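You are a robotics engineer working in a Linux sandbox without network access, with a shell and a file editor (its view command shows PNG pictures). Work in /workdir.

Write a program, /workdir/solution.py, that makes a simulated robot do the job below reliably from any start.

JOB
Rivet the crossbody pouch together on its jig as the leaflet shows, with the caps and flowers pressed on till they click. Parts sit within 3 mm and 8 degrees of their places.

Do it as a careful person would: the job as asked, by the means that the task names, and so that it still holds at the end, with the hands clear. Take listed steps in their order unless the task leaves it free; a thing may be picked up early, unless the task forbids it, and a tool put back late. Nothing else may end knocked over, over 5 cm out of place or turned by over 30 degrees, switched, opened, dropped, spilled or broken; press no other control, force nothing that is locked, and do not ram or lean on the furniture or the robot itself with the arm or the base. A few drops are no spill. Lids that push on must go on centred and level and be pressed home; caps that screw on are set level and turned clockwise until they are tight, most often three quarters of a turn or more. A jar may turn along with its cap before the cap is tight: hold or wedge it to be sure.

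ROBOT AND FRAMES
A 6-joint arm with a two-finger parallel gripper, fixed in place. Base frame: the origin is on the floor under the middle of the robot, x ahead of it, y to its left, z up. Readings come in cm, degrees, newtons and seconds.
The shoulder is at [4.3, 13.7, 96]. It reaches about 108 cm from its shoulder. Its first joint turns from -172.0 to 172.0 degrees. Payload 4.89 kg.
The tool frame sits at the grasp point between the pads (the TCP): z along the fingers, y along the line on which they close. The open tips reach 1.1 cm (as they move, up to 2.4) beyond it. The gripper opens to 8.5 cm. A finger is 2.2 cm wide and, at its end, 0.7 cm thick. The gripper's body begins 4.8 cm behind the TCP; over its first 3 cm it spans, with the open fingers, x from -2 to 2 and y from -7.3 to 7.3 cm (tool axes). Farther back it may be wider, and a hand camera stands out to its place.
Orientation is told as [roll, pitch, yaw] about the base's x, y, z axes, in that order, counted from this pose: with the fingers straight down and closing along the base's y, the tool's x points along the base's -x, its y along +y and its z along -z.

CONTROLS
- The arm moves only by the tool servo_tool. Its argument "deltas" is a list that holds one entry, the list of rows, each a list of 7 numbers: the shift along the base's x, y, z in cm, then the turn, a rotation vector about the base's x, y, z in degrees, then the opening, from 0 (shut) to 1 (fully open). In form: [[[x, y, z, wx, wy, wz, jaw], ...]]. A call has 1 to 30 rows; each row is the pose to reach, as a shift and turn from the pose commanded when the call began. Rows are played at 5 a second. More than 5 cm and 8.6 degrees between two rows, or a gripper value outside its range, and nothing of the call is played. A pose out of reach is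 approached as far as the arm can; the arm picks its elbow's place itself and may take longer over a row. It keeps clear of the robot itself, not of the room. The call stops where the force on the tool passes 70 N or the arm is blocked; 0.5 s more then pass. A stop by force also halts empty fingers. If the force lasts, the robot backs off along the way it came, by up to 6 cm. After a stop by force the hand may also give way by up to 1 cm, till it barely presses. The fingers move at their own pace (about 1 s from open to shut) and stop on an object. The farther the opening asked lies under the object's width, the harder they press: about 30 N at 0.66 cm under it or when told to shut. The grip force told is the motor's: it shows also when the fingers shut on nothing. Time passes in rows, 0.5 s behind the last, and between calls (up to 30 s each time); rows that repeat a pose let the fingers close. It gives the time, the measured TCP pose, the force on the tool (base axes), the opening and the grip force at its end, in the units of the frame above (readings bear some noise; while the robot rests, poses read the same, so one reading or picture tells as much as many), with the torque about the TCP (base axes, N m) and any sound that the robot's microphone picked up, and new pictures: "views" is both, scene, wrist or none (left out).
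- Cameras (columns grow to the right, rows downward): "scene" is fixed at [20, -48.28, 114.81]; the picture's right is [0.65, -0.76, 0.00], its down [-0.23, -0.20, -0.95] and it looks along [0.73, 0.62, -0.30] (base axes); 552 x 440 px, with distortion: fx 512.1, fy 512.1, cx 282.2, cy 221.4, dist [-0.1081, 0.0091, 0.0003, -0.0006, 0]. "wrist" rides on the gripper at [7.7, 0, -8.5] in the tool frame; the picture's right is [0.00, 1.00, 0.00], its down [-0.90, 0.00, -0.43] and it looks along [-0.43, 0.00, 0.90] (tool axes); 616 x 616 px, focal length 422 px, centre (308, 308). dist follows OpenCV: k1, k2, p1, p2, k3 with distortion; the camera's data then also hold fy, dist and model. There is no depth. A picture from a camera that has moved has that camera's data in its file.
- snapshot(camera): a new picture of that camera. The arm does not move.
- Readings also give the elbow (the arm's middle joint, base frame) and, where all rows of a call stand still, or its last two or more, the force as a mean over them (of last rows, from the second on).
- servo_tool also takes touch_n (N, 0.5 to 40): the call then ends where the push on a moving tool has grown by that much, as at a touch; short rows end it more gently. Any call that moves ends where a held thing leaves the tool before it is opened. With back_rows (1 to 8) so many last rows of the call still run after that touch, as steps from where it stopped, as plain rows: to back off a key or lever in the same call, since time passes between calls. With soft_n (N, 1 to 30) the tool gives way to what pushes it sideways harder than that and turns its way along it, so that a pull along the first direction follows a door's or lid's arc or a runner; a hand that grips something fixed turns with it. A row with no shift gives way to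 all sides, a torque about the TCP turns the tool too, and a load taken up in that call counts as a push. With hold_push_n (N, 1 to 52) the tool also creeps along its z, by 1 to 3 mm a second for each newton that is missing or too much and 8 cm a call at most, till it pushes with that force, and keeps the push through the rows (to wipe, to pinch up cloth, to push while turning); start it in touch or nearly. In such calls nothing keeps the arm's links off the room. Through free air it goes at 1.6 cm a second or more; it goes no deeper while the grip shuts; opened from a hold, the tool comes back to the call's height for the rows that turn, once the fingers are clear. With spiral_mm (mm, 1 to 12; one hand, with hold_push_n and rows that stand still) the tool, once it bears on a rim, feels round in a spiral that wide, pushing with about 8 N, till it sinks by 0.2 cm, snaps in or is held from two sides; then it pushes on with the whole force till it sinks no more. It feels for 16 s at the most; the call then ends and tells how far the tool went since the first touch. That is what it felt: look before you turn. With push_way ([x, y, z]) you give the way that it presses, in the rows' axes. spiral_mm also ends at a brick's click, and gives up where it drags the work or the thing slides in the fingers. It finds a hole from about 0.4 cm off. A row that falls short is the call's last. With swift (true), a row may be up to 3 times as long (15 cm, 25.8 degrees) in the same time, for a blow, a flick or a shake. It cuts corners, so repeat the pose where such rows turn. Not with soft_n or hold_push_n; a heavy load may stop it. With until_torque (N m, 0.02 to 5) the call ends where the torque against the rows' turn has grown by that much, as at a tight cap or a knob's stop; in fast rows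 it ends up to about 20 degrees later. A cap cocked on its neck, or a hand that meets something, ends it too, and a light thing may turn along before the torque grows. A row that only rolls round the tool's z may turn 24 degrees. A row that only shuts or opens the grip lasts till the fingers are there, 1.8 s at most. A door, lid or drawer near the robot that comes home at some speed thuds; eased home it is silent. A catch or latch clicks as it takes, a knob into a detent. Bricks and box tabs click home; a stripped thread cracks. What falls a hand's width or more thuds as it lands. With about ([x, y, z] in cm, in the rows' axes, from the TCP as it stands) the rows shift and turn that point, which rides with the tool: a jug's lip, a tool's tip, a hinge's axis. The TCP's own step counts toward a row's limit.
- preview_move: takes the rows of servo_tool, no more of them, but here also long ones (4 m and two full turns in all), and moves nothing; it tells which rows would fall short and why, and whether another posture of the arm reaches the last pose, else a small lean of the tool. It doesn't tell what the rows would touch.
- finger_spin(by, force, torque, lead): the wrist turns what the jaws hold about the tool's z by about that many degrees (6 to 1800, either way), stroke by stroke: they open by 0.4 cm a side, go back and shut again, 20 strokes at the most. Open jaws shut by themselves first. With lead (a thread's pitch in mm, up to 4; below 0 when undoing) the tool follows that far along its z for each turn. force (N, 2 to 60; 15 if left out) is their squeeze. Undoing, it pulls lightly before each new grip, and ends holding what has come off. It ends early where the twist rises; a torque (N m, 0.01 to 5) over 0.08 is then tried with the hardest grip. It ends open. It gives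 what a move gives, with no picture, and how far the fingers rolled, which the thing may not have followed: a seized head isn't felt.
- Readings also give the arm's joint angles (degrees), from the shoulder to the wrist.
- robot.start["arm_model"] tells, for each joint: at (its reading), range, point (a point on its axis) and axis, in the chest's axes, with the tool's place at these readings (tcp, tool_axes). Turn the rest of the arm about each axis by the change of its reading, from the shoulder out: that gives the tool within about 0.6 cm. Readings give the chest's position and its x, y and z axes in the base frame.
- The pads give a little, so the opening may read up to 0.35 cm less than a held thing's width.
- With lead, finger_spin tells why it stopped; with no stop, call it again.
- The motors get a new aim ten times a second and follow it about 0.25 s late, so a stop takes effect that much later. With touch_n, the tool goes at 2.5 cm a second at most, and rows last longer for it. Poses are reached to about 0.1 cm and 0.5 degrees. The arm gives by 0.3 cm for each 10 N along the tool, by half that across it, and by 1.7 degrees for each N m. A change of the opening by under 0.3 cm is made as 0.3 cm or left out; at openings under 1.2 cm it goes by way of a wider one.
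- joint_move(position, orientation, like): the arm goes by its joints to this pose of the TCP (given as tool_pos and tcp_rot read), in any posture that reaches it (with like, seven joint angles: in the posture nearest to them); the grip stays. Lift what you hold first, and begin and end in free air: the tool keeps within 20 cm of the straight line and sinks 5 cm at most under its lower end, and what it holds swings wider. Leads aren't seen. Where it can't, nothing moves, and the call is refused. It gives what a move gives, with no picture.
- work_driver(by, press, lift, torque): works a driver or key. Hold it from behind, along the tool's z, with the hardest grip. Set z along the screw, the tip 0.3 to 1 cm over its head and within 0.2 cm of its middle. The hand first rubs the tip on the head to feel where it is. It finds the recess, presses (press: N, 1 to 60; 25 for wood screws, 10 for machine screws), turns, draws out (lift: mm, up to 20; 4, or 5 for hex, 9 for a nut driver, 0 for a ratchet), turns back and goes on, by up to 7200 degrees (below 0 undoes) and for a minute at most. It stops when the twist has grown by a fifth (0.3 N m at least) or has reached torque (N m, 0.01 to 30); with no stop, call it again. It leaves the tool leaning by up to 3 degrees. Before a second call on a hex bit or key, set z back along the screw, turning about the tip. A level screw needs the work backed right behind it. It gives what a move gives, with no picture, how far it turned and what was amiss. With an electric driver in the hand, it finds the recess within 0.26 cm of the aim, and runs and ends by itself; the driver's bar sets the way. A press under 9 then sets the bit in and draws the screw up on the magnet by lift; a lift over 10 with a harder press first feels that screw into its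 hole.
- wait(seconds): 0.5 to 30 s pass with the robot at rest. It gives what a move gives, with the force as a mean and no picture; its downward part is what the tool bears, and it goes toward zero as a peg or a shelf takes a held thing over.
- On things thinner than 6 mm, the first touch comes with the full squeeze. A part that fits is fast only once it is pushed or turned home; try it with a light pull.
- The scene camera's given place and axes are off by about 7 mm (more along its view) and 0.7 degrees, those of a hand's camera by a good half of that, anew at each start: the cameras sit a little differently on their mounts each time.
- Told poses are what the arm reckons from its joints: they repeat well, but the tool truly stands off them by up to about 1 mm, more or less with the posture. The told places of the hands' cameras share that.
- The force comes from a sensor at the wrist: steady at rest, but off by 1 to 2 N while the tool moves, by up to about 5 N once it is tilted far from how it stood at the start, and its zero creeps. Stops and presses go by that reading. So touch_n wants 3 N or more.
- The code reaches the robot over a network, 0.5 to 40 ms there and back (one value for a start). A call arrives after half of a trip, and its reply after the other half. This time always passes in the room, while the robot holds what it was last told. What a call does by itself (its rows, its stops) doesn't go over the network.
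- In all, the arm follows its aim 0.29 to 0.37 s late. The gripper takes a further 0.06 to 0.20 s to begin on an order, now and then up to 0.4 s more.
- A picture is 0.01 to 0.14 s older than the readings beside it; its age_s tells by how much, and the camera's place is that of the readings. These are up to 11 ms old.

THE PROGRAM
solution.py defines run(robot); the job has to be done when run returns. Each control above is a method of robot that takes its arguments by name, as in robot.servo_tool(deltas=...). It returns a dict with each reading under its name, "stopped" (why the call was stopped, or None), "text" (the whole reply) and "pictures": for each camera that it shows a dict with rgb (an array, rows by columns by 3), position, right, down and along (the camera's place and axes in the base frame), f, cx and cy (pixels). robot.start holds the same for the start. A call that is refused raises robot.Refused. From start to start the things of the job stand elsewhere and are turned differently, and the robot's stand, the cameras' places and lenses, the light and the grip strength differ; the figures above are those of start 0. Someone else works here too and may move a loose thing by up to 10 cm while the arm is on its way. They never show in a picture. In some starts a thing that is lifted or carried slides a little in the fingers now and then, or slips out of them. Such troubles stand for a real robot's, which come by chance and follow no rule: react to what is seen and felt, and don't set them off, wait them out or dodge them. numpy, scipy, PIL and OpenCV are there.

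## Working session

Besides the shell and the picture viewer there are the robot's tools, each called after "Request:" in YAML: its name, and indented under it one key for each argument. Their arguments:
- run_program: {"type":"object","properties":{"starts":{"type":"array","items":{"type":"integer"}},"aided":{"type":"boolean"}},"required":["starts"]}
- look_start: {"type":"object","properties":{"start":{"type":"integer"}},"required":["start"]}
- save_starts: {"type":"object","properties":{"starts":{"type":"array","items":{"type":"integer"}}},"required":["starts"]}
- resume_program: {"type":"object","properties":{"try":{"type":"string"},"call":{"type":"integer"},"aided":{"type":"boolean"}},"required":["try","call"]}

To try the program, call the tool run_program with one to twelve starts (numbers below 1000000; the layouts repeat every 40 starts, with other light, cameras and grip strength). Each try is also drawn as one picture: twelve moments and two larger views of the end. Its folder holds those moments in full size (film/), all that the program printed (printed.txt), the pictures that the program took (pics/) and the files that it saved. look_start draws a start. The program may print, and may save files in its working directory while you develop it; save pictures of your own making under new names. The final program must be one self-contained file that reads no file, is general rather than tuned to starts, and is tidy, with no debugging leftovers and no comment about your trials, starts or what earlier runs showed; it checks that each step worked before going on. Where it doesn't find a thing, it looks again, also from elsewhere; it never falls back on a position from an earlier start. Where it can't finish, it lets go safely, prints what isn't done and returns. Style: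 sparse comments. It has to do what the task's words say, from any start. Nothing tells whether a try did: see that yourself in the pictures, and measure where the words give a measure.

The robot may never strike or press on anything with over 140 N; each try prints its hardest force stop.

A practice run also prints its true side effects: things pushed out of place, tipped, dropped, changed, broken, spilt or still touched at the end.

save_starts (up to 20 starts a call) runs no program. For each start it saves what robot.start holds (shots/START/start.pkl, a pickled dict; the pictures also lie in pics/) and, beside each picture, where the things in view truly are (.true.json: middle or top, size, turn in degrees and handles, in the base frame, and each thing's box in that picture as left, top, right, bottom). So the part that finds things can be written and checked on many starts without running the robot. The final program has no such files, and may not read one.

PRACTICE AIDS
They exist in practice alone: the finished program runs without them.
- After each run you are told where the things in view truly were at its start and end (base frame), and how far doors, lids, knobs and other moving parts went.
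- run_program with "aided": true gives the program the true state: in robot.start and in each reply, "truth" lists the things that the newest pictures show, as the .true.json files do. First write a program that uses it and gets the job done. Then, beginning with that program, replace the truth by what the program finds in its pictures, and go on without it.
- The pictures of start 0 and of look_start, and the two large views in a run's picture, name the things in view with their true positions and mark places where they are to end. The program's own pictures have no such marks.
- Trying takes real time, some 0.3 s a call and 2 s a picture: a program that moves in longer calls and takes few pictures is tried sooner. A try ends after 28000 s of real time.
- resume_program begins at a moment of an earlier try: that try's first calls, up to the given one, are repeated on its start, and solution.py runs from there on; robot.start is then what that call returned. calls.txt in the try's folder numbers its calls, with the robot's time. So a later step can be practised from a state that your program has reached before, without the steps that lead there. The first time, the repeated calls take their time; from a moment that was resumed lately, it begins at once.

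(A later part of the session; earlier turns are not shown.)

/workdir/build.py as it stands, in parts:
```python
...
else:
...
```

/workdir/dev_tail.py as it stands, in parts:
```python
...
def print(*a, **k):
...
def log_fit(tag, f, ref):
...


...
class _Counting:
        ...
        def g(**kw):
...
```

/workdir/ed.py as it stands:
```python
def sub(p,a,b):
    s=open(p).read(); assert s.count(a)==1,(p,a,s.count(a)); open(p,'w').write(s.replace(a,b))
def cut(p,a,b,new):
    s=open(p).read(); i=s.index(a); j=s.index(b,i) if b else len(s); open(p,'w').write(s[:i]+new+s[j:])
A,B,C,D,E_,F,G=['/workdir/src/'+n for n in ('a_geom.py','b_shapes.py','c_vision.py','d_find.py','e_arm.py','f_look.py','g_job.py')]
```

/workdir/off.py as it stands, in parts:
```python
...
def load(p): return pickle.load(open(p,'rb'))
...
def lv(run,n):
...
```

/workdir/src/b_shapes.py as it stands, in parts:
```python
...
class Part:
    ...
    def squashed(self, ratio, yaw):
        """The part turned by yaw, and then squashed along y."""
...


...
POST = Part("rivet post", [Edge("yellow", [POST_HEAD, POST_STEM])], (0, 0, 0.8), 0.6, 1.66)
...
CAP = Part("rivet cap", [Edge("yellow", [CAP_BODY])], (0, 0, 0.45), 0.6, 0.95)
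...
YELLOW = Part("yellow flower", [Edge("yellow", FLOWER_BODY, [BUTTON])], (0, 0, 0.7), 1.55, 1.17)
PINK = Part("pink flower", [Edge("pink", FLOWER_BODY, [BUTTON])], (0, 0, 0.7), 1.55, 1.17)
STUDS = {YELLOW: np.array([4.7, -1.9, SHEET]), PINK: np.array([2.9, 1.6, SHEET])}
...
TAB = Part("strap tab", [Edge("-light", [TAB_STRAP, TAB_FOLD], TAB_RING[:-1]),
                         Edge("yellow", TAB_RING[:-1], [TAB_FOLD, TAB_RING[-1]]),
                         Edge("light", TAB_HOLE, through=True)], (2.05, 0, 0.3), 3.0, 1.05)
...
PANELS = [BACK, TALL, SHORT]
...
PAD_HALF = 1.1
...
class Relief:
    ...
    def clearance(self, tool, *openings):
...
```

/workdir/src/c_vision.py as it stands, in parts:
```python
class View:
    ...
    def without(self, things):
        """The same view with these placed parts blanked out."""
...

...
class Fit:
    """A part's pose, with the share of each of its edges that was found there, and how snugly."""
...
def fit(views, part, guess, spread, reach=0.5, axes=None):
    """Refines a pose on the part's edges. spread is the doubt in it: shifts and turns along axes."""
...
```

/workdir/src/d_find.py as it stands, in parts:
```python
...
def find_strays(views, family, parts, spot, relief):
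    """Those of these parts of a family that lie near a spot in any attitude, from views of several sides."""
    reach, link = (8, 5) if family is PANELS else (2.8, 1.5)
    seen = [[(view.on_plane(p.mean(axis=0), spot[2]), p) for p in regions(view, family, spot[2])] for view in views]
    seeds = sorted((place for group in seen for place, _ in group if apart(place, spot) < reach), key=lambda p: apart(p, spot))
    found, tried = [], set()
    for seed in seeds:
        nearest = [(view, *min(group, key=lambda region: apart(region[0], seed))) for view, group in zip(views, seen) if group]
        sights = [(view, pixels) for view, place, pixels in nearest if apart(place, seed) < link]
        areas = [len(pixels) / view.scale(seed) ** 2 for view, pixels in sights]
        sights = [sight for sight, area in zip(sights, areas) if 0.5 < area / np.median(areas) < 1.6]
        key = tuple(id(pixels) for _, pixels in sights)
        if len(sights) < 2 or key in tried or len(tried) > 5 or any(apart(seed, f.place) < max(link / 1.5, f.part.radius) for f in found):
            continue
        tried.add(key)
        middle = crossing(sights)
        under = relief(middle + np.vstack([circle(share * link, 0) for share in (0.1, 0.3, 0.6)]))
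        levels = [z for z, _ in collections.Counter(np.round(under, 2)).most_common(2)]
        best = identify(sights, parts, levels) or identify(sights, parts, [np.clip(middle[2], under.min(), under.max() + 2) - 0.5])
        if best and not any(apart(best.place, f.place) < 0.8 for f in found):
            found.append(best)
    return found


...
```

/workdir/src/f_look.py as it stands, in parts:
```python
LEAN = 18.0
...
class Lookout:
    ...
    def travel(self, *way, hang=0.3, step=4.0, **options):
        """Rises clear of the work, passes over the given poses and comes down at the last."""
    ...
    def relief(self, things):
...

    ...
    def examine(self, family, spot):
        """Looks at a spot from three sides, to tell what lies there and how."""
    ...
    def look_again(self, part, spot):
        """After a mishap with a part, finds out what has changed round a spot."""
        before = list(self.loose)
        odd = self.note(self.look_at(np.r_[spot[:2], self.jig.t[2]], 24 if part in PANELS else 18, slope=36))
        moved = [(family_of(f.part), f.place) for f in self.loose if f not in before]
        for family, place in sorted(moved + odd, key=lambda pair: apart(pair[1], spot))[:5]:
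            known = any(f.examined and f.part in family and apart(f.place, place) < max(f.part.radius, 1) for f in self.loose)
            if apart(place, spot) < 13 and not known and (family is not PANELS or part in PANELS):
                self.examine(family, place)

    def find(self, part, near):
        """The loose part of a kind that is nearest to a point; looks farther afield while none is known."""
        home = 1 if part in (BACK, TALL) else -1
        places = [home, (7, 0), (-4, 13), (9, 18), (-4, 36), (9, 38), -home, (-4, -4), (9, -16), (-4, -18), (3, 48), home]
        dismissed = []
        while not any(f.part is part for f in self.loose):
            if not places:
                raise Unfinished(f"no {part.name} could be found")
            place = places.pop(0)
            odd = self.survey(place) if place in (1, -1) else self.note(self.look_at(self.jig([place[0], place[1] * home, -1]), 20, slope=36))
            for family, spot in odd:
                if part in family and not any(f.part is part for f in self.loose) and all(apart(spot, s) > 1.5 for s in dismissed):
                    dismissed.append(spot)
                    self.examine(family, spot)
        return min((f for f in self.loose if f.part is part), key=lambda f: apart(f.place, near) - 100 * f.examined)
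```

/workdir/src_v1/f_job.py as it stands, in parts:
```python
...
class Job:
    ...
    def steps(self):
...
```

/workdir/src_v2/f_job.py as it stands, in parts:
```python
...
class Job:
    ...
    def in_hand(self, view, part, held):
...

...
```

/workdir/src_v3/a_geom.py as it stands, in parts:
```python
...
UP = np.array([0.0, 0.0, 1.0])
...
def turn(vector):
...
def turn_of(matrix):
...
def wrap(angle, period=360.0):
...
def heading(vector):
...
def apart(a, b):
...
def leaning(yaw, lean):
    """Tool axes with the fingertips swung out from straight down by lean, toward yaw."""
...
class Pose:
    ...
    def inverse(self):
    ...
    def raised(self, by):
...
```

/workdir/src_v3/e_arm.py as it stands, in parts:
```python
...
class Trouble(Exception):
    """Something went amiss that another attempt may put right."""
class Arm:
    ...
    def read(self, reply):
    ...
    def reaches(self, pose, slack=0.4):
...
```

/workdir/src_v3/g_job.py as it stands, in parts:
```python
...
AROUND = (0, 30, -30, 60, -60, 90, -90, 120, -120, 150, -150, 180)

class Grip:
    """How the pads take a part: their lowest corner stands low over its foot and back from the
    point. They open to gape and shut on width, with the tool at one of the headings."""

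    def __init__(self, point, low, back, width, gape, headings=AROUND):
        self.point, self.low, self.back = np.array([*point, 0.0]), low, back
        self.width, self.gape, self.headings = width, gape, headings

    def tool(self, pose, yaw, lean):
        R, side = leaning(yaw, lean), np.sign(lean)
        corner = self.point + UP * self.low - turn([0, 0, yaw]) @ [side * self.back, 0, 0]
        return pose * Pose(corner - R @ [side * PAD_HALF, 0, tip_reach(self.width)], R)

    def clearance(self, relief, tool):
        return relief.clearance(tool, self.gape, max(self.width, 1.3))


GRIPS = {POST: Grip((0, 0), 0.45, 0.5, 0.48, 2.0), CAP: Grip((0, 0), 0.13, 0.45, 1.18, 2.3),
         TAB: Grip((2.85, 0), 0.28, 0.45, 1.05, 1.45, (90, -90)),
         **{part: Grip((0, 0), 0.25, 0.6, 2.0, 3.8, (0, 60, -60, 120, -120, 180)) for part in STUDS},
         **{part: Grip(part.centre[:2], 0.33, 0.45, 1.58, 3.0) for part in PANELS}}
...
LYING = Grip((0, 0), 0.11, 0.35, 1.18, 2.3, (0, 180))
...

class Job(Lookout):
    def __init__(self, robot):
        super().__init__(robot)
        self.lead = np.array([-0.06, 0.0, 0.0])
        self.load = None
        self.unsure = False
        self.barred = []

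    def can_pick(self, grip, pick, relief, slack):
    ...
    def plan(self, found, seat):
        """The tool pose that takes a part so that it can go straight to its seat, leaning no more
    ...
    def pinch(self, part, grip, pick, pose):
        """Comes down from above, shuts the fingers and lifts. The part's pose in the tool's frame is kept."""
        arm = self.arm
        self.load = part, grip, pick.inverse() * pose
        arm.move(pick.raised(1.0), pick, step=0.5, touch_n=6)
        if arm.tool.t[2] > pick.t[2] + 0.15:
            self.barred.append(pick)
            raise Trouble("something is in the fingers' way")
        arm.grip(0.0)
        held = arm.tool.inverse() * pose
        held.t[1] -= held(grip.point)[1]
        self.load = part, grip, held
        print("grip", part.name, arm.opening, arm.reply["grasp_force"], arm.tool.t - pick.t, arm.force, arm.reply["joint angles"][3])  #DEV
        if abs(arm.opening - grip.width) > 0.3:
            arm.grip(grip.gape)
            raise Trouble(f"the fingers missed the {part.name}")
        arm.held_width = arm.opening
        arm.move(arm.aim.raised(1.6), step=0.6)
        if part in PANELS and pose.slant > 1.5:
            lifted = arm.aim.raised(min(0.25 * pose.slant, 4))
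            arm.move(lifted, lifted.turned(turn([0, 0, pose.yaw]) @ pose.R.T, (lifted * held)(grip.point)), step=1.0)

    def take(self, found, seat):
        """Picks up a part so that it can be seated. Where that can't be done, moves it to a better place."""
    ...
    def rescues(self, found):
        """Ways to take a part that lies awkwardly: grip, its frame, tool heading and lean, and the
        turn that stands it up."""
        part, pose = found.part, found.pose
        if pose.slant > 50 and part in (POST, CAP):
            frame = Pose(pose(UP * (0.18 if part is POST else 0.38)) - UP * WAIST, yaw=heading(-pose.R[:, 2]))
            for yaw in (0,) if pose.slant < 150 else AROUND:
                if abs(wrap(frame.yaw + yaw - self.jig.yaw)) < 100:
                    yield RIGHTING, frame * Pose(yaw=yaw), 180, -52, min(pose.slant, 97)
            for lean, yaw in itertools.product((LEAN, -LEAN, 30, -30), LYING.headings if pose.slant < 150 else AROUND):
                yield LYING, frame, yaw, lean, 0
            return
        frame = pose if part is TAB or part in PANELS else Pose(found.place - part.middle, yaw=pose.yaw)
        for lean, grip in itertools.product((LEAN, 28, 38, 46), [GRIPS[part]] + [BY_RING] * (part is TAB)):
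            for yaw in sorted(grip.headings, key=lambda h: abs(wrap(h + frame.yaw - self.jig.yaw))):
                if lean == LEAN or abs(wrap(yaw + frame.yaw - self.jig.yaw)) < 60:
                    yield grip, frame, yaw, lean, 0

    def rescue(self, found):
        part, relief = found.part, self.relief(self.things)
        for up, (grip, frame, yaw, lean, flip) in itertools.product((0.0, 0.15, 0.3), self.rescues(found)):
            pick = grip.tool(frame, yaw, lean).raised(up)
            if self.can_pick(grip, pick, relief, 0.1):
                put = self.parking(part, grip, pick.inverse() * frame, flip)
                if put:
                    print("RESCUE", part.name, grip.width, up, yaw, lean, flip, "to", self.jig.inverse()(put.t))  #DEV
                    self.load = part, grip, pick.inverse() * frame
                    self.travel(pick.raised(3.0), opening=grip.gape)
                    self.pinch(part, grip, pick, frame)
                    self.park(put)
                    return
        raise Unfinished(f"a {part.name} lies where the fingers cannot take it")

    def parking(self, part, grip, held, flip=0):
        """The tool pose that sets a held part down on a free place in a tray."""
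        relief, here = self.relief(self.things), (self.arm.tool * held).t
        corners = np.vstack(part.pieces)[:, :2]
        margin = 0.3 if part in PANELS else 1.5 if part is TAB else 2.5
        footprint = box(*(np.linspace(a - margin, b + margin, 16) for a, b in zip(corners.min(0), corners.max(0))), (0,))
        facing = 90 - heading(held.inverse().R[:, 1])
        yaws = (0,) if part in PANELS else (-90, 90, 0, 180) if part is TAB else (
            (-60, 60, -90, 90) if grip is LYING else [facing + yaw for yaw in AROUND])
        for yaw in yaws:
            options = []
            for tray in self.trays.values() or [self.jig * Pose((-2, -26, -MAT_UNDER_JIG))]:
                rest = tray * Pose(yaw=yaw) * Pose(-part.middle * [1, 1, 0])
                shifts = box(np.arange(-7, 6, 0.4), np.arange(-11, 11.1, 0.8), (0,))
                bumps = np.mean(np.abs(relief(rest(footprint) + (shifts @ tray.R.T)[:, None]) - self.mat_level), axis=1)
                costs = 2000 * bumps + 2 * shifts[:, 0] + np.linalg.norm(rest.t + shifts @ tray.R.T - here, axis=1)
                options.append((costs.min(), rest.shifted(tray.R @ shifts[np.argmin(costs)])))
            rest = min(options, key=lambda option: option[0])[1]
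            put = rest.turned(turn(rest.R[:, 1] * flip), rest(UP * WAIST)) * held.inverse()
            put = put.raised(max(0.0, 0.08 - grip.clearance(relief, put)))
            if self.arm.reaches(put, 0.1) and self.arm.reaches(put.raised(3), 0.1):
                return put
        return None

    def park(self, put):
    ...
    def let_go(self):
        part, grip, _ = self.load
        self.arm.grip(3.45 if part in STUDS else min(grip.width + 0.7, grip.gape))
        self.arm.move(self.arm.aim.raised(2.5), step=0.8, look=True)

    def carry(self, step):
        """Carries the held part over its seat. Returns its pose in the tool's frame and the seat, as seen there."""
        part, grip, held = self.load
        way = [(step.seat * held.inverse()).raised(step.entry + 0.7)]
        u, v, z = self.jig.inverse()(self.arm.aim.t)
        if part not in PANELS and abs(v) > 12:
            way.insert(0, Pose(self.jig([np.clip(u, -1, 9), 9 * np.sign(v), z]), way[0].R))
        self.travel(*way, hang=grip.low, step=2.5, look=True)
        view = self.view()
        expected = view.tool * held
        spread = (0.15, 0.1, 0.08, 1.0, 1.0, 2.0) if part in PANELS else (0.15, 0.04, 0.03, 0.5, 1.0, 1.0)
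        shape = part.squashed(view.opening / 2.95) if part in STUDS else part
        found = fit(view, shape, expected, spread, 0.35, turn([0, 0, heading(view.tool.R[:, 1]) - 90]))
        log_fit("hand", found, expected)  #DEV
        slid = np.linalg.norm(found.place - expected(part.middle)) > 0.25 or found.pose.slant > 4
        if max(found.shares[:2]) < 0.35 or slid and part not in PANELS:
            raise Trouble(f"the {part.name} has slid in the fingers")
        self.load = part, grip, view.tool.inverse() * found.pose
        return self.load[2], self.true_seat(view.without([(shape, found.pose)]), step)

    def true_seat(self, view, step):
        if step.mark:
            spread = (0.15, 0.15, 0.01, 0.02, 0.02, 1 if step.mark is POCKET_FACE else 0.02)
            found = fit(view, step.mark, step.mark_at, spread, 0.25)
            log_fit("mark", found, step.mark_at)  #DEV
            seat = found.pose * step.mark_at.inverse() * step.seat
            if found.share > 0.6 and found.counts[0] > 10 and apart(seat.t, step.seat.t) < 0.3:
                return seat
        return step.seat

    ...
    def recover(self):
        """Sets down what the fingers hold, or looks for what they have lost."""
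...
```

```bash
cd /workdir && python - <<'E'
from ed import *
cut(G,"class Grip:","    def tool(self",'''class Grip:
    """How the pads take a part: their lowest corner stands low over its foot and back from the
    point. They open to gape and shut on width, or on as little as least."""

    def __init__(self, point, low, back, width, gape, headings=AROUND, least=None):
        self.point, self.low, self.back = np.array([*point, 0.0]), low, back
        self.width, self.gape, self.headings = width, gape, headings
        self.least = least or width - 0.3

''')
cut(G,"         **{part: Grip((0, 0), 0.25","class Job",'''         **{part: Grip((0, 0), 0.12, 0.75, 2.15, 3.8, (0, 60, -60, 120, -120, 180)) for part in STUDS},
         **{part: Grip(part.centre[:2], 0.33, 0.45, 1.58, 3.0) for part in PANELS}}
BY_RING = Grip((3.3, 0), 0.15, 0.45, 2.85, 3.7, (0, 180))
RIGHTING = Grip((0, 0), 0.11, 0.0, 1.18, 2.3)
FELT_SQUEEZE = 1.6
WAIST = 0.58


def grips_round(found, frame):
    """Grips that enclose a small part however it lies, with their headings and leans."""
    points = frame.inverse()(found.pose(np.vstack(found.part.pieces)))
    for lean, yaw in itertools.product((LEAN, 1, -LEAN, 8, -8, 30, -30), sorted(range(-180, 180, 15), key=lambda h: abs(wrap(h, 90)))):
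        along, across, _ = turn([0, 0, yaw]).T
        ends = points[[np.argmin(points @ across), np.argmax(points @ across)]]
        width, span = round(float((ends[1] - ends[0]) @ across), 1), abs((ends[1] - ends[0]) @ along) / 2
        for back, play in itertools.product((0.35, 0.7, 1.1, 1.5, 1.85), (1.0, 0.4)):
            pad = 0.11 + (back + span) * np.tan(np.radians(abs(lean)))
            if width < 3.4 and span + 0.2 < back < 2 * PAD_HALF - span - 0.2 and pad < ends[:, 2].min() + 0.1:
                yield Grip(ends.mean(axis=0)[:2], 0.11, back, width, width + play, least=0.3), yaw, lean


''')
sub(G,"        arm.grip(0.0)\n","        arm.grip(FELT_SQUEEZE * (part in STUDS and grip.width > 2))\n")
sub(G,"        if abs(arm.opening - grip.width) > 0.3:\n","        if not grip.least < arm.opening < grip.width + 0.3:\n")
cut(G,"        if pose.slant > 50 and part in (POST, CAP):","    def rescue(self",'''        if pose.slant > 50 and part not in PANELS:
            foot = pose(UP * (0.18 if part is POST else 0.38) if part in (POST, CAP) else part.middle)
            frame = Pose([*foot[:2], pose(np.vstack(part.pieces))[:, 2].min()], yaw=heading(-pose.R[:, 2]))
            for yaw in ((0,) if pose.slant < 150 else AROUND) if part in (POST, CAP) else ():
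                if abs(wrap(frame.yaw + yaw - self.jig.yaw)) < 100:
                    yield RIGHTING, frame * Pose(yaw=yaw), 180, -52, min(pose.slant, 97)
        else:
            frame = pose if part is TAB or part in PANELS else Pose(found.place - part.middle, yaw=pose.yaw)
            for lean, grip in itertools.product((LEAN, 8, 28, 38, 46), [GRIPS[part]] + [BY_RING] * (part is TAB)):
                for yaw in sorted(grip.headings, key=lambda h: abs(wrap(h + frame.yaw - self.jig.yaw))):
                    if lean <= LEAN or abs(wrap(yaw + frame.yaw - self.jig.yaw)) < 60:
                        yield grip, frame, yaw, lean, 0
        if part not in PANELS:
            yield from ((grip, frame, yaw, lean, 0) for grip, yaw, lean in grips_round(found, frame))

''')
sub(G,"put = self.parking(part, grip, pick.inverse() * frame, flip)","put = self.parking(part, grip, pick.inverse() * frame, flip, found.pose.slant > 50)")
sub(G,"def parking(self, part, grip, held, flip=0):","def parking(self, part, grip, held, flip=0, fallen=False):")
sub(G,"(-60, 60, -90, 90) if grip is LYING else","(-60, 60, -90, 90) if fallen and not flip else")
sub(G,"self.arm.grip(3.45 if part in STUDS else min(grip.width + 0.7, grip.gape))","self.arm.grip(max(3.45 * (part in STUDS), min(grip.width + 0.7, grip.gape)))")
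cut(G,"    def carry(self","    def true_seat",'''    def in_hand(self, view):
        """Fits the held part, which may have turned between the pads. Returns the fit and the part's pose."""
        part, grip, held = self.load
        expected, axes = view.tool * held, turn([0, 0, heading(view.tool.R[:, 1]) - 90])
        spread = (0.15, 0.1, 0.08, 1.0, 1.0, 2.0) if part in PANELS else (0.15, 0.04, 0.03, 0.5, 1.0, 1.0)
        options = []
        for yaw in sorted(range(-28, 29, 4), key=abs) if part in PANELS or part in STUDS else (0,):
            twist = Pose(grip.point, yaw=yaw) * Pose(-grip.point)
            if part in STUDS:
                found = fit(view, part.squashed(view.opening / 2.95, yaw), expected, spread, 0.35, axes)
                options.append((found, found.pose * twist))
            else:
                found = fit(view, part, expected * twist, spread, 0.35, axes)
                options.append((found, found.pose))
            if found.share > 0.9:
                break
        return max(options, key=lambda option: option[0].share + option[0].snug)

    def carry(self, step):
        """Carries the held part over its seat. Returns its pose in the tool's frame and the seat, as seen there."""
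        part, grip, held = self.load
        way = [(step.seat * held.inverse()).raised(step.entry + 0.7)]
        u, v, z = self.jig.inverse()(self.arm.aim.t)
        if part not in PANELS and abs(v) > 12:
            way.insert(0, Pose(self.jig([np.clip(u, -1, 9), 9 * np.sign(v), z]), way[0].R))
        self.travel(*way, hang=grip.low, step=2.5, look=True)
        view = self.view()
        found, pose = self.in_hand(view)
        log_fit("hand", found, view.tool * held); print("  twist", wrap(pose.yaw - (view.tool * held).yaw), found.snug)  #DEV
        if max(found.shares[:2]) < 0.5:
            raise Trouble(f"the {part.name} is not held as it should be")
        self.load = part, grip, view.tool.inverse() * pose
        goal = step.seat * self.load[2].inverse()
        slid = np.linalg.norm(pose(grip.point) - (view.tool * held)(grip.point)) > 0.25 or pose.slant > 4
        turned = np.linalg.norm(turn_of(goal.R @ way[-1].R.T)) > 5
        if slid and part not in PANELS or turned and not (
                self.arm.reaches(goal, 0.1) and self.relief(self.seated).clearance(goal.raised(step.rest), grip.width) > -0.05):
            raise Trouble(f"the {part.name} has slid in the fingers")
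        return self.load[2], self.true_seat(view.without([(found.part, found.pose)]), step)

''')
cut(F,"        for family, place in sorted(moved","    def find(self",'''        tried = []
        for family, place in sorted(moved + odd, key=lambda pair: apart(pair[1], spot)):
            known = any(f.examined and f.part in family and apart(f.place, place) < max(f.part.radius, 1) for f in self.loose)
            known |= any(other is family and apart(place, there) < 1.5 for other, there in tried)
            if apart(place, spot) < 13 and not known and len(tried) < 4 and (family is not PANELS or part in PANELS):
                tried.append((family, place))
                self.examine(family, place)

''')
E
cat > /tmp/t6.py <<'E'
exec(open('/workdir/off.py').read())
import time
for run,n in (('022_start6',79),('022_start6',85),('024_start54',42),('024_start54',110),('024_start54',127),('024_start50',66),('022_start5',48)):
    v=lv(run,n); j=v.job; t=time.time(); f,p=j.in_hand(v); e=v.tool*j.load[2]
    print(run,n,f.part.name,f.shares[:2],round(f.snug,2),turn_of(p.R@e.R.T),p(j.load[1].point)-e(j.load[1].point),round(time.time()-t,1))
E
python /tmp/t6.py
cat > mc.py <<'E'
# Monte Carlo: share of random resting poses for which a rescue plan exists
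exec(open('/workdir/off.py').read())
import time
rng=np.random.default_rng(1)
run,n,pn,N=sys.argv[1],int(sys.argv[2]),sys.argv[3],int(sys.argv[4])
v=lv(run,n); j=v.job; part=globals()[pn]; rel=j.relief(j.things); st=[s for s in j.steps if s.part is part][0]
class Stop(Exception): pass
def tr(*a,**k): raise Stop
j.travel=tr; _p=print; print=lambda *a,**k:None
bad=[]; tot=collections.Counter(); tmax=0
while sum(tot.values())<N:
    u,w=rng.uniform(-8,16),rng.uniform(-17,7); tip=rng.choice([0,106 if part is POST else 90]) if part in (POST,CAP) else 0
    R=turn([0,0,rng.uniform(0,360)])@turn([0,-tip,0]); P=np.vstack(part.pieces)@R.T; c=j.jig([u,w,0]); g=rel(c+P)
    if np.ptp(g)>0.01: continue
    pose=Pose([c[0],c[1],g[0]-(P[:,2].min() if tip else 0)],R); f=Fit(part,pose,[1],[1],1); t=time.time()
    j.arm.tool=Pose(c+UP*5,leaning(0,18))
    try:
        if not j.plan(f,st.seat): j.rescue(f)
        tot['direct']+=1
    except Stop: tot['rescue']+=1
    except Unfinished: tot['none']+=1; bad.append((round(u,1),round(w,1),int(tip),round(heading(R[:,2] if tip else R[:,0]))))
    tmax=max(tmax,time.time()-t)
_p(pn,dict(tot),round(tmax,1),bad)
E
(python mc.py 024_start53 13 POST 200 & python mc.py 024_start56 51 CAP 200; wait)
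```

```text
022_start6 79 yellow flower [0.967] 0.8 [  0.047   1.393 -16.609] [-0.025  0.017 -0.011] 0.1
022_start6 85 yellow flower [0.969] 0.8 [-0.081  0.71  -0.095] [ 0.036  0.012 -0.006] 0.0
024_start54 42 tall pocket [1.   0.88] 0.81 [  0.536  -2.501 -22.042] [-0.113 -0.003 -0.067] 0.3
024_start54 110 pink flower [0.754] 0.56 [0.07  1.383 0.222] [-0.013  0.004 -0.015] 0.2
024_start54 127 pink flower [0.727] 0.6 [ -0.125   1.267 -10.734] [ 0.056 -0.022 -0.004] 0.2
024_start50 66 yellow flower [0.741] 0.56 [-0.219  1.542 -4.774] [ 0.005 -0.07  -0.011] 0.2
022_start5 48 short pocket [1.    0.806] 0.69 [ 0.267 -3.268  3.422] [0.048 0.002 0.029] 0.0Traceback (most recent call last):
  File "/workdir/mc.py", line 16, in <module>
    j.arm.tool=Pose(c+UP*5,leaning(0,18))
    ^^^^^
AttributeError: 'Job' object has no attribute 'arm'
Traceback (most recent call last):
  File "/workdir/mc.py", line 16, in <module>
    j.arm.tool=Pose(c+UP*5,leaning(0,18))
    ^^^^^
AttributeError: 'Job' object has no attribute 'arm'
```

```bash
cd /workdir && sed -i "s#^class Stop#j.arm=_rich(load(sorted(glob.glob(f'/workdir/runs/{run}/state*.pkl'))[0])['state'])['arm']\nclass Stop#" mc.py && (python mc.py 024_start53 13 POST 200 & python mc.py 024_start56 51 CAP 200; wait); python build.py
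```

```text
POST {'direct': 103, 'rescue': 97} 0.1 []
CAP {'direct': 92, 'rescue': 107, 'none': 1} 0.7 [(-7.2, -16.1, 0, 16)]
```

```bash
cd /workdir && cat > /tmp/e1.py <<'E'
def _work(self):
    for k in range(5):
        for part, step in ((YELLOW, self.steps[17]), (PINK, self.steps[18])):
            try:
                found = self.find(part, step.seat.t); self.loose.remove(found); home = found.pose
                self.take(found, step.seat); w = self.arm.opening, self.arm.reply["grasp_force"]
                h0 = self.load[2]; held, seat = self.carry(step)
                print("NOTE", part.name, w, self.arm.opening, np.round(turn_of(h0.R.T @ held.R), 1), np.round(held.t - h0.t, 2))
                self.park(Pose(home.t, yaw=home.yaw) * held.inverse())
            except Trouble as r:
                print("TROUBLE", r); self.recover()
Job.work = _work
E
python build.py 024_start56:208 /tmp/e1.py
```

```text
(no output)
```

Request:
resume_program:
  try: "024_start56"
  call: 208

```text
start 56: the program ran to its end; ended at 783 s after 132 calls; force stops 0; side effects: none; picture: runs/025_start56/film.png
truly, at the start (base frame, cm): rivet post middle [74.9, -0.8, 76.3], turned -91.0 degrees; rivet post middle [74.8, -5.0, 76.3], turned -91.0 degrees; rivet post middle [74.7, -9.2, 76.3], turned -91.0 degrees; rivet post middle [79.1, -0.9, 76.3], turned -91.0 degrees; rivet post middle [79.0, -5.1, 76.3], turned -91.0 degrees; rivet post middle [78.9, -9.3, 76.3], turned -91.0 degrees; back panel middle [82.2, 50.9, 76.2], turned -91.0 degrees; tall pocket middle [81.6, 37.0, 76.2], turned -91.0 degrees; short pocket middle [86.3, -20.3, 76.2], turned -91.0 degrees; strap tab middle [75.7, -16.3, 76.0], turned -91.0 degrees; strap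 tab middle [75.5, -23.3, 76.0], turned -91.0 degrees; rivet cap middle [83.3, -1.0, 76.0], turned -91.0 degrees; rivet cap middle [83.2, -5.2, 76.0], turned -91.0 degrees; rivet cap middle [83.1, -9.4, 76.0], turned -91.0 degrees; rivet cap middle [87.5, -1.1, 76.0], turned -91.0 degrees; rivet cap middle [87.4, -5.3, 76.0], turned -91.0 degrees
truly, at the end (base frame, cm): back panel middle [89.0, 16.5, 77.1], turned -90.0 degrees; tall pocket middle [87.1, 16.5, 77.3], turned -90.0 degrees; short pocket middle [85.1, 16.5, 77.6], turned -90.0 degrees; strap tab middle [93.7, 23.0, 77.5], turned 90.0 degrees; strap tab middle [93.8, 9.9, 77.5], turned -90.0 degrees; rivet cap middle [93.8, 12.1, 77.7], turned -22.0 degrees; rivet cap middle [89.8, 12.1, 77.7], turned -91.0 degrees; rivet cap middle [80.3, 20.9, 77.7], turned -91.0 degrees; rivet cap middle [93.8, 20.9, 77.7], turned 159.0 degrees; rivet cap middle [89.8, 20.9, 77.7], turned -92.0 degrees; rivet cap middle [80.3, 12.1, 77.7], turned -91.0 degrees; felt flower middle [77.3, -8.5, 76.1], turned -106.0 degrees; felt flower middle [90.8, -7.9, 76.1], turned -88.0 degrees; rivet jig middle [89.0, 16.5, 76.1], turned -90.0 degrees; panel tray middle [82.1, 44.0, 75.6], turned -91.0 degrees; crossbody pouch leaflet middle [113.5, 16.5, 88.3], turned -90.0 degrees
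NOTE yellow flower (2.13, 18.2) 2.13 [-0.   0.8 -2.7] [-0.09 -0.02  0.04]
NOTE pink flower (2.13, 18.5) 2.13 [ 0.1  0.6 -0.3] [-0.04 -0.01  0.03]
NOTE yellow flower (2.13, 18.1) 2.13 [-0.1  0.8  0.1] [-0.02 -0.01  0.03]
NOTE pink flower (2.08, 19.9) 2.08 [-0.1  0.6  0.2] [-0.02 -0.01  0.02]
NOTE yellow flower (2.08, 19.9) 2.08 [-0.1  0.6  0.1] [-0.04 -0.01  0.03]
NOTE pink flower (2.08, 19.3) 2.08 [-0.   0.5  0.1] [-0.02 -0.01  0.03]
NOTE yellow flower (2.08, 19.9) 2.08 [-0.   0.7  0. ] [-0.06 -0.01  0.04]
NOTE pink flower (2.08, 19.8) 2.08 [ 0.   0.5 -0. ] [-0.05 -0.01  0.03]
NOTE yellow flower (2.08, 18.7) 2.08 [ 0.   0.6 -0. ] [-0.05 -0.01  0.03]
RESCUE pink flower 3.1 0.0 15 8 0 to [ -3.8  -24.9    1.69]
TROUBLE the pink flower is not held as it should be
Done: the pouch is riveted together.
```

```bash
cd /workdir && grep "^plan\|^EXAM\|^RESC" runs/025_start56/log.txt | uniq | sed 's/array//g; s/  */ /g' | cut -c1-140 | grep -i pink | head -24; python build.py
```

```text
plan pink flower 0.9 20.0 0 0 0.05
plan pink flower 0.9 20.0 0 -1 0.06
EXAMINED v78 pink flower [ 10.65 -18.4 -0.18] [('pink flower', ([ 10.65, -18.39, -0.9 ]), 0, 0, 2.7)]
plan pink flower 0.9 20.0 0 0 0.03
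EXAMINED v90 pink flower [ 10.62 -18.39 -0.18] [('pink flower', ([ 10.64, -18.4 , -0.91]), 0, 0, 2.66)]
plan pink flower 0.9 20.0 0 0 0.03
EXAMINED v102 pink flower [ 10.53 -18.38 -0.18] [('pink flower', ([ 10.55, -18.38, -0.9 ]), 0, 0, 2.72)]
plan pink flower 0.9 18.0 0 0 0.03
EXAMINED v114 pink flower [ 10.52 -18.41 -0.18] [('pink flower', ([ 10.56, -18.42, -0.92]), 0, 0, 2.66)]
RESCUE pink flower 3.1 0.0 15 8 0 to [ -3.8 -24.9 1.69]
EXAMINED v124 pink flower [ -3.09 -24.89 -0.18] [('pink flower', ([ -3.08, -24.93, -0.9 ]), 0, -16, 2.67)]
```

```bash
cd /workdir && sed -i 's/Grip((0, 0), 0.12, 0.75, 2.15, 3.8/Grip((0, 0), 0.12, 0.95, 2.15, 3.8/' src/g_job.py && python build.py
cat > chk.py <<'E'
import sys,glob,re
for pat in sys.argv[1:]:
  for f in sorted(glob.glob(f'runs/{pat}*/log.txt')):
    L=open(f).read().splitlines()
    ev=[re.sub(' +',' ',l.replace('array','').replace('rivet ',''))[:150] for l in L if l.startswith(('TROUBLE','EXAM','RESCUE','BAD','NO','Not'))]
    more=sum(l.startswith('  probe') and '[0. 0. 0.]' not in l[:20] for l in L)
    print(f.split('/')[1],'snaps',sum('heard: snap' in l for l in L),'extra probes',more,'flowers',[' '.join(l.split()[3:5]) for l in L if re.match('grip .* flower',l)])
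    for e in ev: print('   ',e)
E
```

```text
(no output)
```

Request:
run_program:
  starts: [50,53,54,56,60,61,63,64]

```text
start 50: the program ran to its end; ended at 805 s after 370 calls; force stops 0; side effects: none; picture: runs/026_start50/film.png
truly, at the start (base frame, cm): rivet post middle [79.9, -9.0, 76.3], turned -92.0 degrees; rivet post middle [79.7, -13.2, 76.3], turned -92.0 degrees; rivet post middle [79.6, -17.4, 76.3], turned -92.0 degrees; rivet post middle [84.1, -9.1, 76.3], turned -92.0 degrees; rivet post middle [83.9, -13.3, 76.3], turned -92.0 degrees; rivet post middle [83.8, -17.5, 76.3], turned -92.0 degrees; back panel middle [87.9, 44.7, 76.2], turned -91.0 degrees; tall pocket middle [87.2, 30.7, 76.2], turned -91.0 degrees; short pocket middle [90.9, -28.7, 76.2], turned -92.0 degrees; strap tab middle [80.4, -24.4, 76.0], turned -92.0 degrees; strap tab middle [80.2, -31.4, 76.0], turned -92.0 degrees; rivet cap middle [88.3, -9.3, 76.0], turned -92.0 degrees; rivet cap middle [88.1, -13.5, 76.0], turned -92.0 degrees; rivet cap middle [88.0, -17.7, 76.0], turned -92.0 degrees; rivet cap middle [92.5, -9.4, 76.0], turned -92.0 degrees; rivet cap middle [92.3, -13.6, 76.0], turned -92.0 degrees
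truly, at the end (base frame, cm): back panel middle [94.0, 6.5, 77.1], turned -90.0 degrees; tall pocket middle [92.0, 6.5, 77.3], turned -90.0 degrees; short pocket middle [90.1, 6.4, 77.6], turned -90.0 degrees; strap tab middle [98.7, 13.1, 77.5], turned 90.0 degrees; strap tab middle [98.9, -0.1, 77.5], turned -91.0 degrees; rivet cap middle [98.8, 2.1, 77.7], turned -115.0 degrees; rivet cap middle [94.8, 2.1, 77.7], turned -92.0 degrees; rivet cap middle [85.3, 10.8, 77.7], turned -92.0 degrees; rivet cap middle [98.8, 10.9, 77.7], turned -112.0 degrees; rivet cap middle [94.8, 10.8, 77.7], turned -92.0 degrees; rivet cap middle [85.3, 2.1, 77.7], turned -92.0 degrees; felt flower middle [88.3, 8.0, 78.2], turned 29.0 degrees; felt flower middle [90.0, 4.5, 77.8], turned -85.0 degrees; rivet jig middle [94.0, 6.5, 76.1], turned -90.0 degrees; crossbody pouch leaflet middle [118.5, 6.5, 88.3], turned -90.0 degrees; rivet tray middle [87.3, -21.0, 75.6], turned -92.0 degrees
BAD v63 pink flower [0. 0. 0.] 0.0033683170908885974 0.0 [0.]
BAD v64 pink flower [0. 0. 0.] 0.0033683170908885974 0.0 [0.]
BAD v71 pink flower [-0.1   0.17  0.03] 1.6930919287209345 -0.0848961460282851 [0.07]
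BAD v72 pink flower [-0.16  0.09  0.05] 2.3242921482999583 2.864895668432581 [0.07]
RESCUE pink flower 2.15 0.0 0 18.0 0 to [ -4.24 -17.44   1.85]
Not done: pink flower (the pink flower would not go into its place).

start 53: the program ran to its end; ended at 467 s after 228 calls; force stops 0; side effects: none; picture: runs/026_start53/film.png
truly, at the start (base frame, cm): rivet post middle [69.4, -13.4, 76.3], turned -89.0 degrees; rivet post middle [73.6, -13.3, 76.3], turned -89.0 degrees; back panel middle [76.6, 49.5, 76.2], turned -92.0 degrees; tall pocket middle [75.6, 35.6, 76.2], turned -92.0 degrees; short pocket middle [81.4, -24.0, 76.2], turned -89.0 degrees; strap tab middle [70.6, -20.4, 76.0], turned -89.0 degrees; strap tab middle [70.8, -27.4, 76.0], turned -89.0 degrees; rivet cap middle [77.7, -9.0, 76.0], turned -89.0 degrees; rivet cap middle [77.8, -13.2, 76.0], turned -89.0 degrees; rivet cap middle [81.9, -8.9, 76.0], turned -89.0 degrees; rivet cap middle [82.0, -13.1, 76.0], turned -89.0 degrees; felt flower middle [85.5, -5.4, 76.1], turned -89.0 degrees; felt flower middle [85.6, -11.4, 76.1], turned -89.0 degrees
truly, at the end (base frame, cm): back panel middle [84.1, 11.4, 77.1], turned -90.0 degrees; tall pocket middle [82.2, 11.4, 77.3], turned -90.0 degrees; short pocket middle [80.2, 11.4, 77.6], turned -90.0 degrees; strap tab middle [88.8, 18.0, 77.5], turned 90.0 degrees; strap tab middle [88.8, 4.9, 77.5], turned -91.0 degrees; rivet cap middle [88.8, 7.1, 77.7], turned -158.0 degrees; rivet cap middle [84.9, 7.1, 77.7], turned -86.0 degrees; rivet cap middle [75.4, 15.9, 77.7], turned -86.0 degrees; rivet cap middle [88.8, 15.9, 77.7], turned -155.0 degrees; rivet cap middle [84.9, 15.9, 77.7], turned -86.0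 degrees; rivet cap middle [75.4, 7.1, 77.7], turned -86.0 degrees; felt flower middle [78.3, 13.0, 77.8], turned -90.0 degrees; felt flower middle [80.1, 9.5, 77.8], turned -91.0 degrees; rivet jig middle [84.0, 11.5, 76.1], turned -90.0 degrees; crossbody pouch leaflet middle [108.5, 11.5, 88.3], turned -90.0 degrees; rivet tray middle [77.3, -16.6, 75.6], turned -89.0 degrees
truly, parts that move: sewing pedal turns from 0 (shut) to 11 (open) degrees: -0 at the start, -0 to -0 on the way, -0 at the end
Done: the pouch is riveted together.

start 54: the program ran to its end; ended at 487 s after 230 calls; force stops 0; side effects: none; picture: runs/026_start54/film.png
truly, at the start (base frame, cm): rivet post middle [70.3, 0.4, 76.3], turned -92.0 degrees; rivet post middle [70.2, -3.8, 76.3], turned -92.0 degrees; rivet post middle [70.1, -8.0, 76.3], turned -92.0 degrees; rivet post middle [74.5, 0.3, 76.3], turned -92.0 degrees; rivet post middle [74.4, -3.9, 76.3], turned -92.0 degrees; rivet post middle [74.3, -8.1, 76.3], turned -92.0 degrees; back panel middle [76.7, 50.3, 76.2], turned -90.0 degrees; tall pocket middle [76.2, 36.3, 76.2], turned -90.0 degrees; short pocket middle [81.5, -19.2, 76.2], turned -92.0 degrees; strap tab middle [71.0, -15.0, 76.0], turned -92.0 degrees; strap tab middle [70.8, -22.0, 76.0], turned -92.0 degrees; rivet cap middle [78.7, 0.2, 76.0], turned -92.0 degrees; rivet cap middle [78.6, -4.0, 76.0], turned -92.0 degrees; rivet cap middle [78.5, -8.2, 76.0], turned -92.0 degrees; rivet cap middle [82.9, 0.1, 76.0], turned -92.0 degrees; rivet cap middle [82.8, -4.1, 76.0], turned -92.0 degrees
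truly, at the end (base frame, cm): back panel middle [84.1, 16.5, 77.1], turned -90.0 degrees; tall pocket middle [82.2, 16.5, 77.3], turned -90.0 degrees; short pocket middle [80.2, 16.5, 77.6], turned -90.0 degrees; strap tab middle [88.7, 23.0, 77.5], turned 91.0 degrees; strap tab middle [88.8, 9.9, 77.5], turned -91.0 degrees; rivet cap middle [88.8, 20.9, 77.7], turned -155.0 degrees; rivet cap middle [84.8, 20.9, 77.7], turned -90.0 degrees; rivet cap middle [75.3, 20.9, 77.7], turned -50.0 degrees; rivet cap middle [75.3, 12.1, 77.7], turned -161.0 degrees; rivet cap middle [88.8, 12.1, 77.7], turned -91.0 degrees; rivet cap middle [84.8, 12.1, 77.7], turned -91.0 degrees; felt flower middle [78.3, 18.1, 77.8], turned -91.0 degrees; felt flower middle [80.1, 14.6, 77.8], turned -91.0 degrees; rivet jig middle [84.0, 16.5, 76.1], turned -90.0 degrees; crossbody pouch leaflet middle [108.5, 16.5, 88.3], turned -90.0 degrees; panel tray middle [76.6, 43.3, 75.6], turned -90.0 degrees
TROUBLE cap 5 the part left the fingers v53 [ 1.16 -0.87  5.06] 0.0
Done: the pouch is riveted together.

start 56: the program ran to its end; ended at 467 s after 226 calls; force stops 0; side effects: none; picture: runs/026_start56/film.png
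truly, at the start (base frame, cm): rivet post middle [74.9, -0.8, 76.3], turned -91.0 degrees; rivet post middle [74.8, -5.0, 76.3], turned -91.0 degrees; rivet post middle [74.7, -9.2, 76.3], turned -91.0 degrees; rivet post middle [79.1, -0.9, 76.3], turned -91.0 degrees; rivet post middle [79.0, -5.1, 76.3], turned -91.0 degrees; rivet post middle [78.9, -9.3, 76.3], turned -91.0 degrees; back panel middle [82.2, 50.9, 76.2], turned -91.0 degrees; tall pocket middle [81.6, 37.0, 76.2], turned -91.0 degrees; short pocket middle [86.3, -20.3, 76.2], turned -91.0 degrees; strap tab middle [75.7, -16.3, 76.0], turned -91.0 degrees; strap tab middle [75.5, -23.3, 76.0], turned -91.0 degrees; rivet cap middle [83.3, -1.0, 76.0], turned -91.0 degrees; rivet cap middle [83.2, -5.2, 76.0], turned -91.0 degrees; rivet cap middle [83.1, -9.4, 76.0], turned -91.0 degrees; rivet cap middle [87.5, -1.1, 76.0], turned -91.0 degrees; rivet cap middle [87.4, -5.3, 76.0], turned -91.0 degrees
truly, at the end (base frame, cm): back panel middle [89.1, 16.5, 77.1], turned -90.0 degrees; tall pocket middle [87.2, 16.5, 77.3], turned -90.0 degrees; short pocket middle [85.2, 16.5, 77.6], turned -90.0 degrees; strap tab middle [93.7, 23.0, 77.5], turned 91.0 degrees; strap tab middle [93.9, 10.0, 77.5], turned -91.0 degrees; rivet cap middle [93.8, 12.1, 77.7], turned -110.0 degrees; rivet cap middle [89.8, 12.1, 77.7], turned -91.0 degrees; rivet cap middle [80.3, 20.9, 77.7], turned -91.0 degrees; rivet cap middle [93.8, 20.9, 77.7], turned -110.0 degrees; rivet cap middle [89.8, 20.9, 77.7], turned -91.0 degrees; rivet cap middle [80.3, 12.1, 77.7], turned -91.0 degrees; felt flower middle [83.3, 18.1, 77.8], turned -90.0 degrees; felt flower middle [85.1, 14.6, 77.8], turned -89.0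 degrees; rivet jig middle [89.0, 16.5, 76.1], turned -90.0 degrees; crossbody pouch leaflet middle [113.5, 16.5, 88.3], turned -90.0 degrees; panel tray middle [82.1, 44.0, 75.6], turned -91.0 degrees
Done: the pouch is riveted together.

start 60: the program ran to its end; ended at 510 s after 237 calls; force stops 0; side effects: none; picture: runs/026_start60/film.png
truly, at the start (base frame, cm): rivet post middle [78.7, 4.8, 76.3], turned -89.0 degrees; rivet post middle [78.8, 0.6, 76.3], turned -89.0 degrees; rivet post middle [78.8, -3.6, 76.3], turned -89.0 degrees; rivet post middle [82.9, 4.8, 76.3], turned -89.0 degrees; rivet post middle [83.0, 0.6, 76.3], turned -89.0 degrees; rivet post middle [83.0, -3.6, 76.3], turned -89.0 degrees; back panel middle [86.4, 59.4, 76.2], turned -86.0 degrees; tall pocket middle [87.0, 45.5, 76.2], turned -86.0 degrees; short pocket middle [90.7, -14.4, 76.2], turned -89.0 degrees; strap tab middle [79.9, -10.7, 76.0], turned -89.0 degrees; strap tab middle [80.0, -17.7, 76.0], turned -89.0 degrees; rivet cap middle [87.1, 4.9, 76.0], turned -89.0 degrees; rivet cap middle [87.2, 0.7, 76.0], turned -89.0 degrees; rivet cap middle [87.2, -3.5, 76.0], turned -89.0 degrees; rivet cap middle [91.3, 4.9, 76.0], turned -89.0 degrees; rivet cap middle [91.4, 0.7, 76.0], turned -89.0 degrees
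truly, at the end (base frame, cm): back panel middle [94.1, 21.5, 77.1], turned -90.0 degrees; tall pocket middle [92.2, 21.6, 77.3], turned -90.0 degrees; short pocket middle [90.2, 21.5, 77.6], turned -90.0 degrees; strap tab middle [98.7, 28.1, 77.5], turned 91.0 degrees; strap tab middle [98.9, 15.0, 77.5], turned -90.0 degrees; rivet cap middle [98.8, 17.1, 77.7], turned -111.0 degrees; rivet cap middle [94.8, 17.1, 77.7], turned -90.0 degrees; rivet cap middle [85.4, 25.9, 77.7], turned -90.0 degrees; rivet cap middle [98.8, 25.9, 77.7], turned 158.0 degrees; rivet cap middle [94.9, 25.9, 77.7], turned -89.0 degrees; rivet cap middle [85.3, 17.1, 77.7], turned -94.0 degrees; felt flower middle [88.3, 23.1, 77.8], turned -88.0 degrees; felt flower middle [90.1, 19.6, 77.8], turned -90.0 degrees; rivet jig middle [94.0, 21.5, 76.1], turned -90.0 degrees; crossbody pouch leaflet middle [118.5, 21.5, 88.3], turned -90.0 degrees; rivet tray middle [86.7, -7.0, 75.6], turned -89.0 degrees
Done: the pouch is riveted together.

start 61: the program ran to its end; ended at 547 s after 259 calls; force stops 0; side effects: none; picture: runs/026_start61/film.png
truly, at the start (base frame, cm): rivet post middle [80.6, -4.8, 76.3], turned -91.0 degrees; rivet post middle [80.5, -9.0, 76.3], turned -91.0 degrees; rivet post middle [80.4, -13.2, 76.3], turned -91.0 degrees; rivet post middle [84.8, -4.9, 76.3], turned -91.0 degrees; rivet post middle [84.7, -9.1, 76.3], turned -91.0 degrees; rivet post middle [84.6, -13.3, 76.3], turned -91.0 degrees; back panel middle [87.4, 46.8, 76.2], turned -88.0 degrees; tall pocket middle [87.5, 32.8, 76.2], turned -88.0 degrees; short pocket middle [91.9, -24.3, 76.2], turned -91.0 degrees; strap tab middle [81.3, -20.2, 76.0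], turned -91.0 degrees; strap tab middle [81.2, -27.2, 76.0], turned -91.0 degrees; rivet cap middle [89.0, -5.0, 76.0], turned -91.0 degrees; rivet cap middle [88.9, -9.2, 76.0], turned -91.0 degrees; rivet cap middle [88.8, -13.4, 76.0], turned -91.0 degrees; rivet cap middle [93.2, -5.1, 76.0], turned -91.0 degrees; rivet cap middle [93.1, -9.3, 76.0], turned -91.0 degrees
truly, at the end (base frame, cm): back panel middle [94.1, 11.4, 77.1], turned -90.0 degrees; tall pocket middle [92.2, 11.4, 77.3], turned -90.0 degrees; short pocket middle [90.2, 11.5, 77.6], turned -90.0 degrees; strap tab middle [98.8, 17.9, 77.5], turned 90.0 degrees; strap tab middle [98.8, 4.9, 77.5], turned -95.0 degrees; rivet cap middle [98.9, 7.0, 77.7], turned -157.0 degrees; rivet cap middle [94.9, 7.1, 77.7], turned -92.0 degrees; rivet cap middle [85.4, 15.9, 77.7], turned -94.0 degrees; rivet cap middle [98.9, 15.8, 77.7], turned -165.0 degrees; rivet cap middle [94.9, 15.9, 77.7], turned -93.0 degrees; rivet cap middle [85.4, 7.1, 77.7], turned -94.0 degrees; felt flower middle [88.3, 13.1, 77.8], turned -90.0 degrees; felt flower middle [90.1, 9.6, 77.8], turned -90.0 degrees; rivet jig middle [94.0, 11.5, 76.1], turned -90.0 degrees; crossbody pouch leaflet middle [118.5, 11.5, 88.3], turned -90.0 degrees; rivet tray middle [88.2, -16.8, 75.6], turned -91.0 degrees
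TROUBLE post 4 the part left the fingers v18 [ -4.87 -20.48   3.73] 0.0
TROUBLE left tab the strap tab is not where it was v44 [ -3.73 -32.45   5.01] 1.5
Done: the pouch is riveted together.

start 63: the program ran to its end; ended at 463 s after 219 calls; force stops 0; side effects: none; picture: runs/026_start63/film.png
truly, at the start (base frame, cm): rivet post middle [78.6, 4.9, 76.3], turned -87.0 degrees; rivet post middle [78.9, 0.7, 76.3], turned -87.0 degrees; rivet post middle [79.1, -3.5, 76.3], turned -87.0 degrees; rivet post middle [82.8, 5.1, 76.3], turned -87.0 degrees; rivet post middle [83.1, 0.9, 76.3], turned -87.0 degrees; rivet post middle [83.3, -3.3, 76.3], turned -87.0 degrees; back panel middle [85.7, 55.9, 76.2], turned -90.0 degrees; tall pocket middle [85.3, 41.9, 76.2], turned -90.0 degrees; short pocket middle [91.5, -13.7, 76.2], turned -87.0 degrees; strap tab middle [80.6, -10.5, 76.0], turned -87.0 degrees; strap tab middle [81.0, -17.4, 76.0], turned -87.0 degrees; rivet cap middle [87.0, 5.4, 76.0], turned -87.0 degrees; rivet cap middle [87.3, 1.2, 76.0], turned -87.0 degrees; rivet cap middle [87.5, -3.0, 76.0], turned -87.0 degrees; rivet cap middle [91.2, 5.6, 76.0], turned -87.0 degrees; rivet cap middle [91.5, 1.4, 76.0], turned -87.0 degrees
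truly, at the end (base frame, cm): back panel middle [94.1, 21.4, 77.1], turned -90.0 degrees; tall pocket middle [92.2, 21.4, 77.3], turned -90.0 degrees; short pocket middle [90.2, 21.4, 77.6], turned -90.0 degrees; strap tab middle [98.8, 27.9, 77.5], turned 90.0 degrees; strap tab middle [98.8, 14.9, 77.5], turned -91.0 degrees; rivet cap middle [98.8, 17.0, 77.7], turned -150.0 degrees; rivet cap middle [94.9, 17.0, 77.7], turned -85.0 degrees; rivet cap middle [85.4, 25.9, 77.7], turned -84.0 degrees; rivet cap middle [98.8, 25.8, 77.7], turned -150.0 degrees; rivet cap middle [94.9, 25.8, 77.7], turned -86.0 degrees; rivet cap middle [85.4, 17.1, 77.7], turned -85.0 degrees; felt flower middle [88.3, 23.0, 77.8], turned -90.0 degrees; felt flower middle [90.1, 19.5, 77.8], turned -90.0 degrees; rivet jig middle [94.0, 21.5, 76.1], turned -90.0 degrees; crossbody pouch leaflet middle [118.5, 21.5, 88.3], turned -90.0 degrees; panel tray middle [85.7, 48.9, 75.6], turned -90.0 degrees
Done: the pouch is riveted together.

start 64: the program ran to its end; ended at 479 s after 224 calls; force stops 0; side effects: none; picture: runs/026_start64/film.png
truly, at the start (base frame, cm): rivet post middle [74.7, 4.2, 76.3], turned -91.0 degrees; rivet post middle [74.6, 0.0, 76.3], turned -91.0 degrees; rivet post middle [74.5, -4.2, 76.3], turned -91.0 degrees; rivet post middle [78.9, 4.1, 76.3], turned -91.0 degrees; rivet post middle [78.8, -0.1, 76.3], turned -91.0 degrees; rivet post middle [78.6, -4.3, 76.3], turned -91.0 degrees; back panel middle [81.7, 57.4, 76.2], turned -90.0 degrees; tall pocket middle [81.4, 43.4, 76.2], turned -90.0 degrees; short pocket middle [85.9, -15.4, 76.2], turned -91.0 degrees; strap tab middle [75.3, -11.3, 76.0],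 turned -91.0 degrees; strap tab middle [75.1, -18.3, 76.0], turned -91.0 degrees; rivet cap middle [83.1, 4.0, 76.0], turned -91.0 degrees; rivet cap middle [83.0, -0.2, 76.0], turned -91.0 degrees; rivet cap middle [82.8, -4.4, 76.0], turned -91.0 degrees; rivet cap middle [87.3, 3.9, 76.0], turned -91.0 degrees; rivet cap middle [87.2, -0.3, 76.0], turned -91.0 degrees
truly, at the end (base frame, cm): back panel middle [89.1, 21.5, 77.1], turned -90.0 degrees; tall pocket middle [87.2, 21.5, 77.3], turned -90.0 degrees; short pocket middle [85.2, 21.5, 77.6], turned -90.0 degrees; strap tab middle [93.7, 28.1, 77.5], turned 91.0 degrees; strap tab middle [93.8, 14.9, 77.5], turned -91.0 degrees; rivet cap middle [93.8, 17.0, 77.7], turned -154.0 degrees; rivet cap middle [89.8, 17.1, 77.7], turned -91.0 degrees; rivet cap middle [80.4, 25.9, 77.7], turned -92.0 degrees; rivet cap middle [93.8, 25.9, 77.7], turned 154.0 degrees; rivet cap middle [89.9, 25.8, 77.7], turned -91.0 degrees; rivet cap middle [80.3, 17.1, 77.7], turned -92.0 degrees; felt flower middle [83.3, 23.1, 77.8], turned -92.0 degrees; felt flower middle [85.1, 19.6, 77.8], turned -91.0 degrees; rivet jig middle [89.0, 21.5, 76.1], turned -90.0 degrees; crossbody pouch leaflet middle [113.5, 21.5, 88.3], turned -90.0 degrees; rivet tray middle [82.2, -7.8, 75.6], turned -91.0 degrees
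TROUBLE post 4 the rivet post is not where it was v18 [ -6.03 -21.5    5.14] 2.01
Done: the pouch is riveted together.
```

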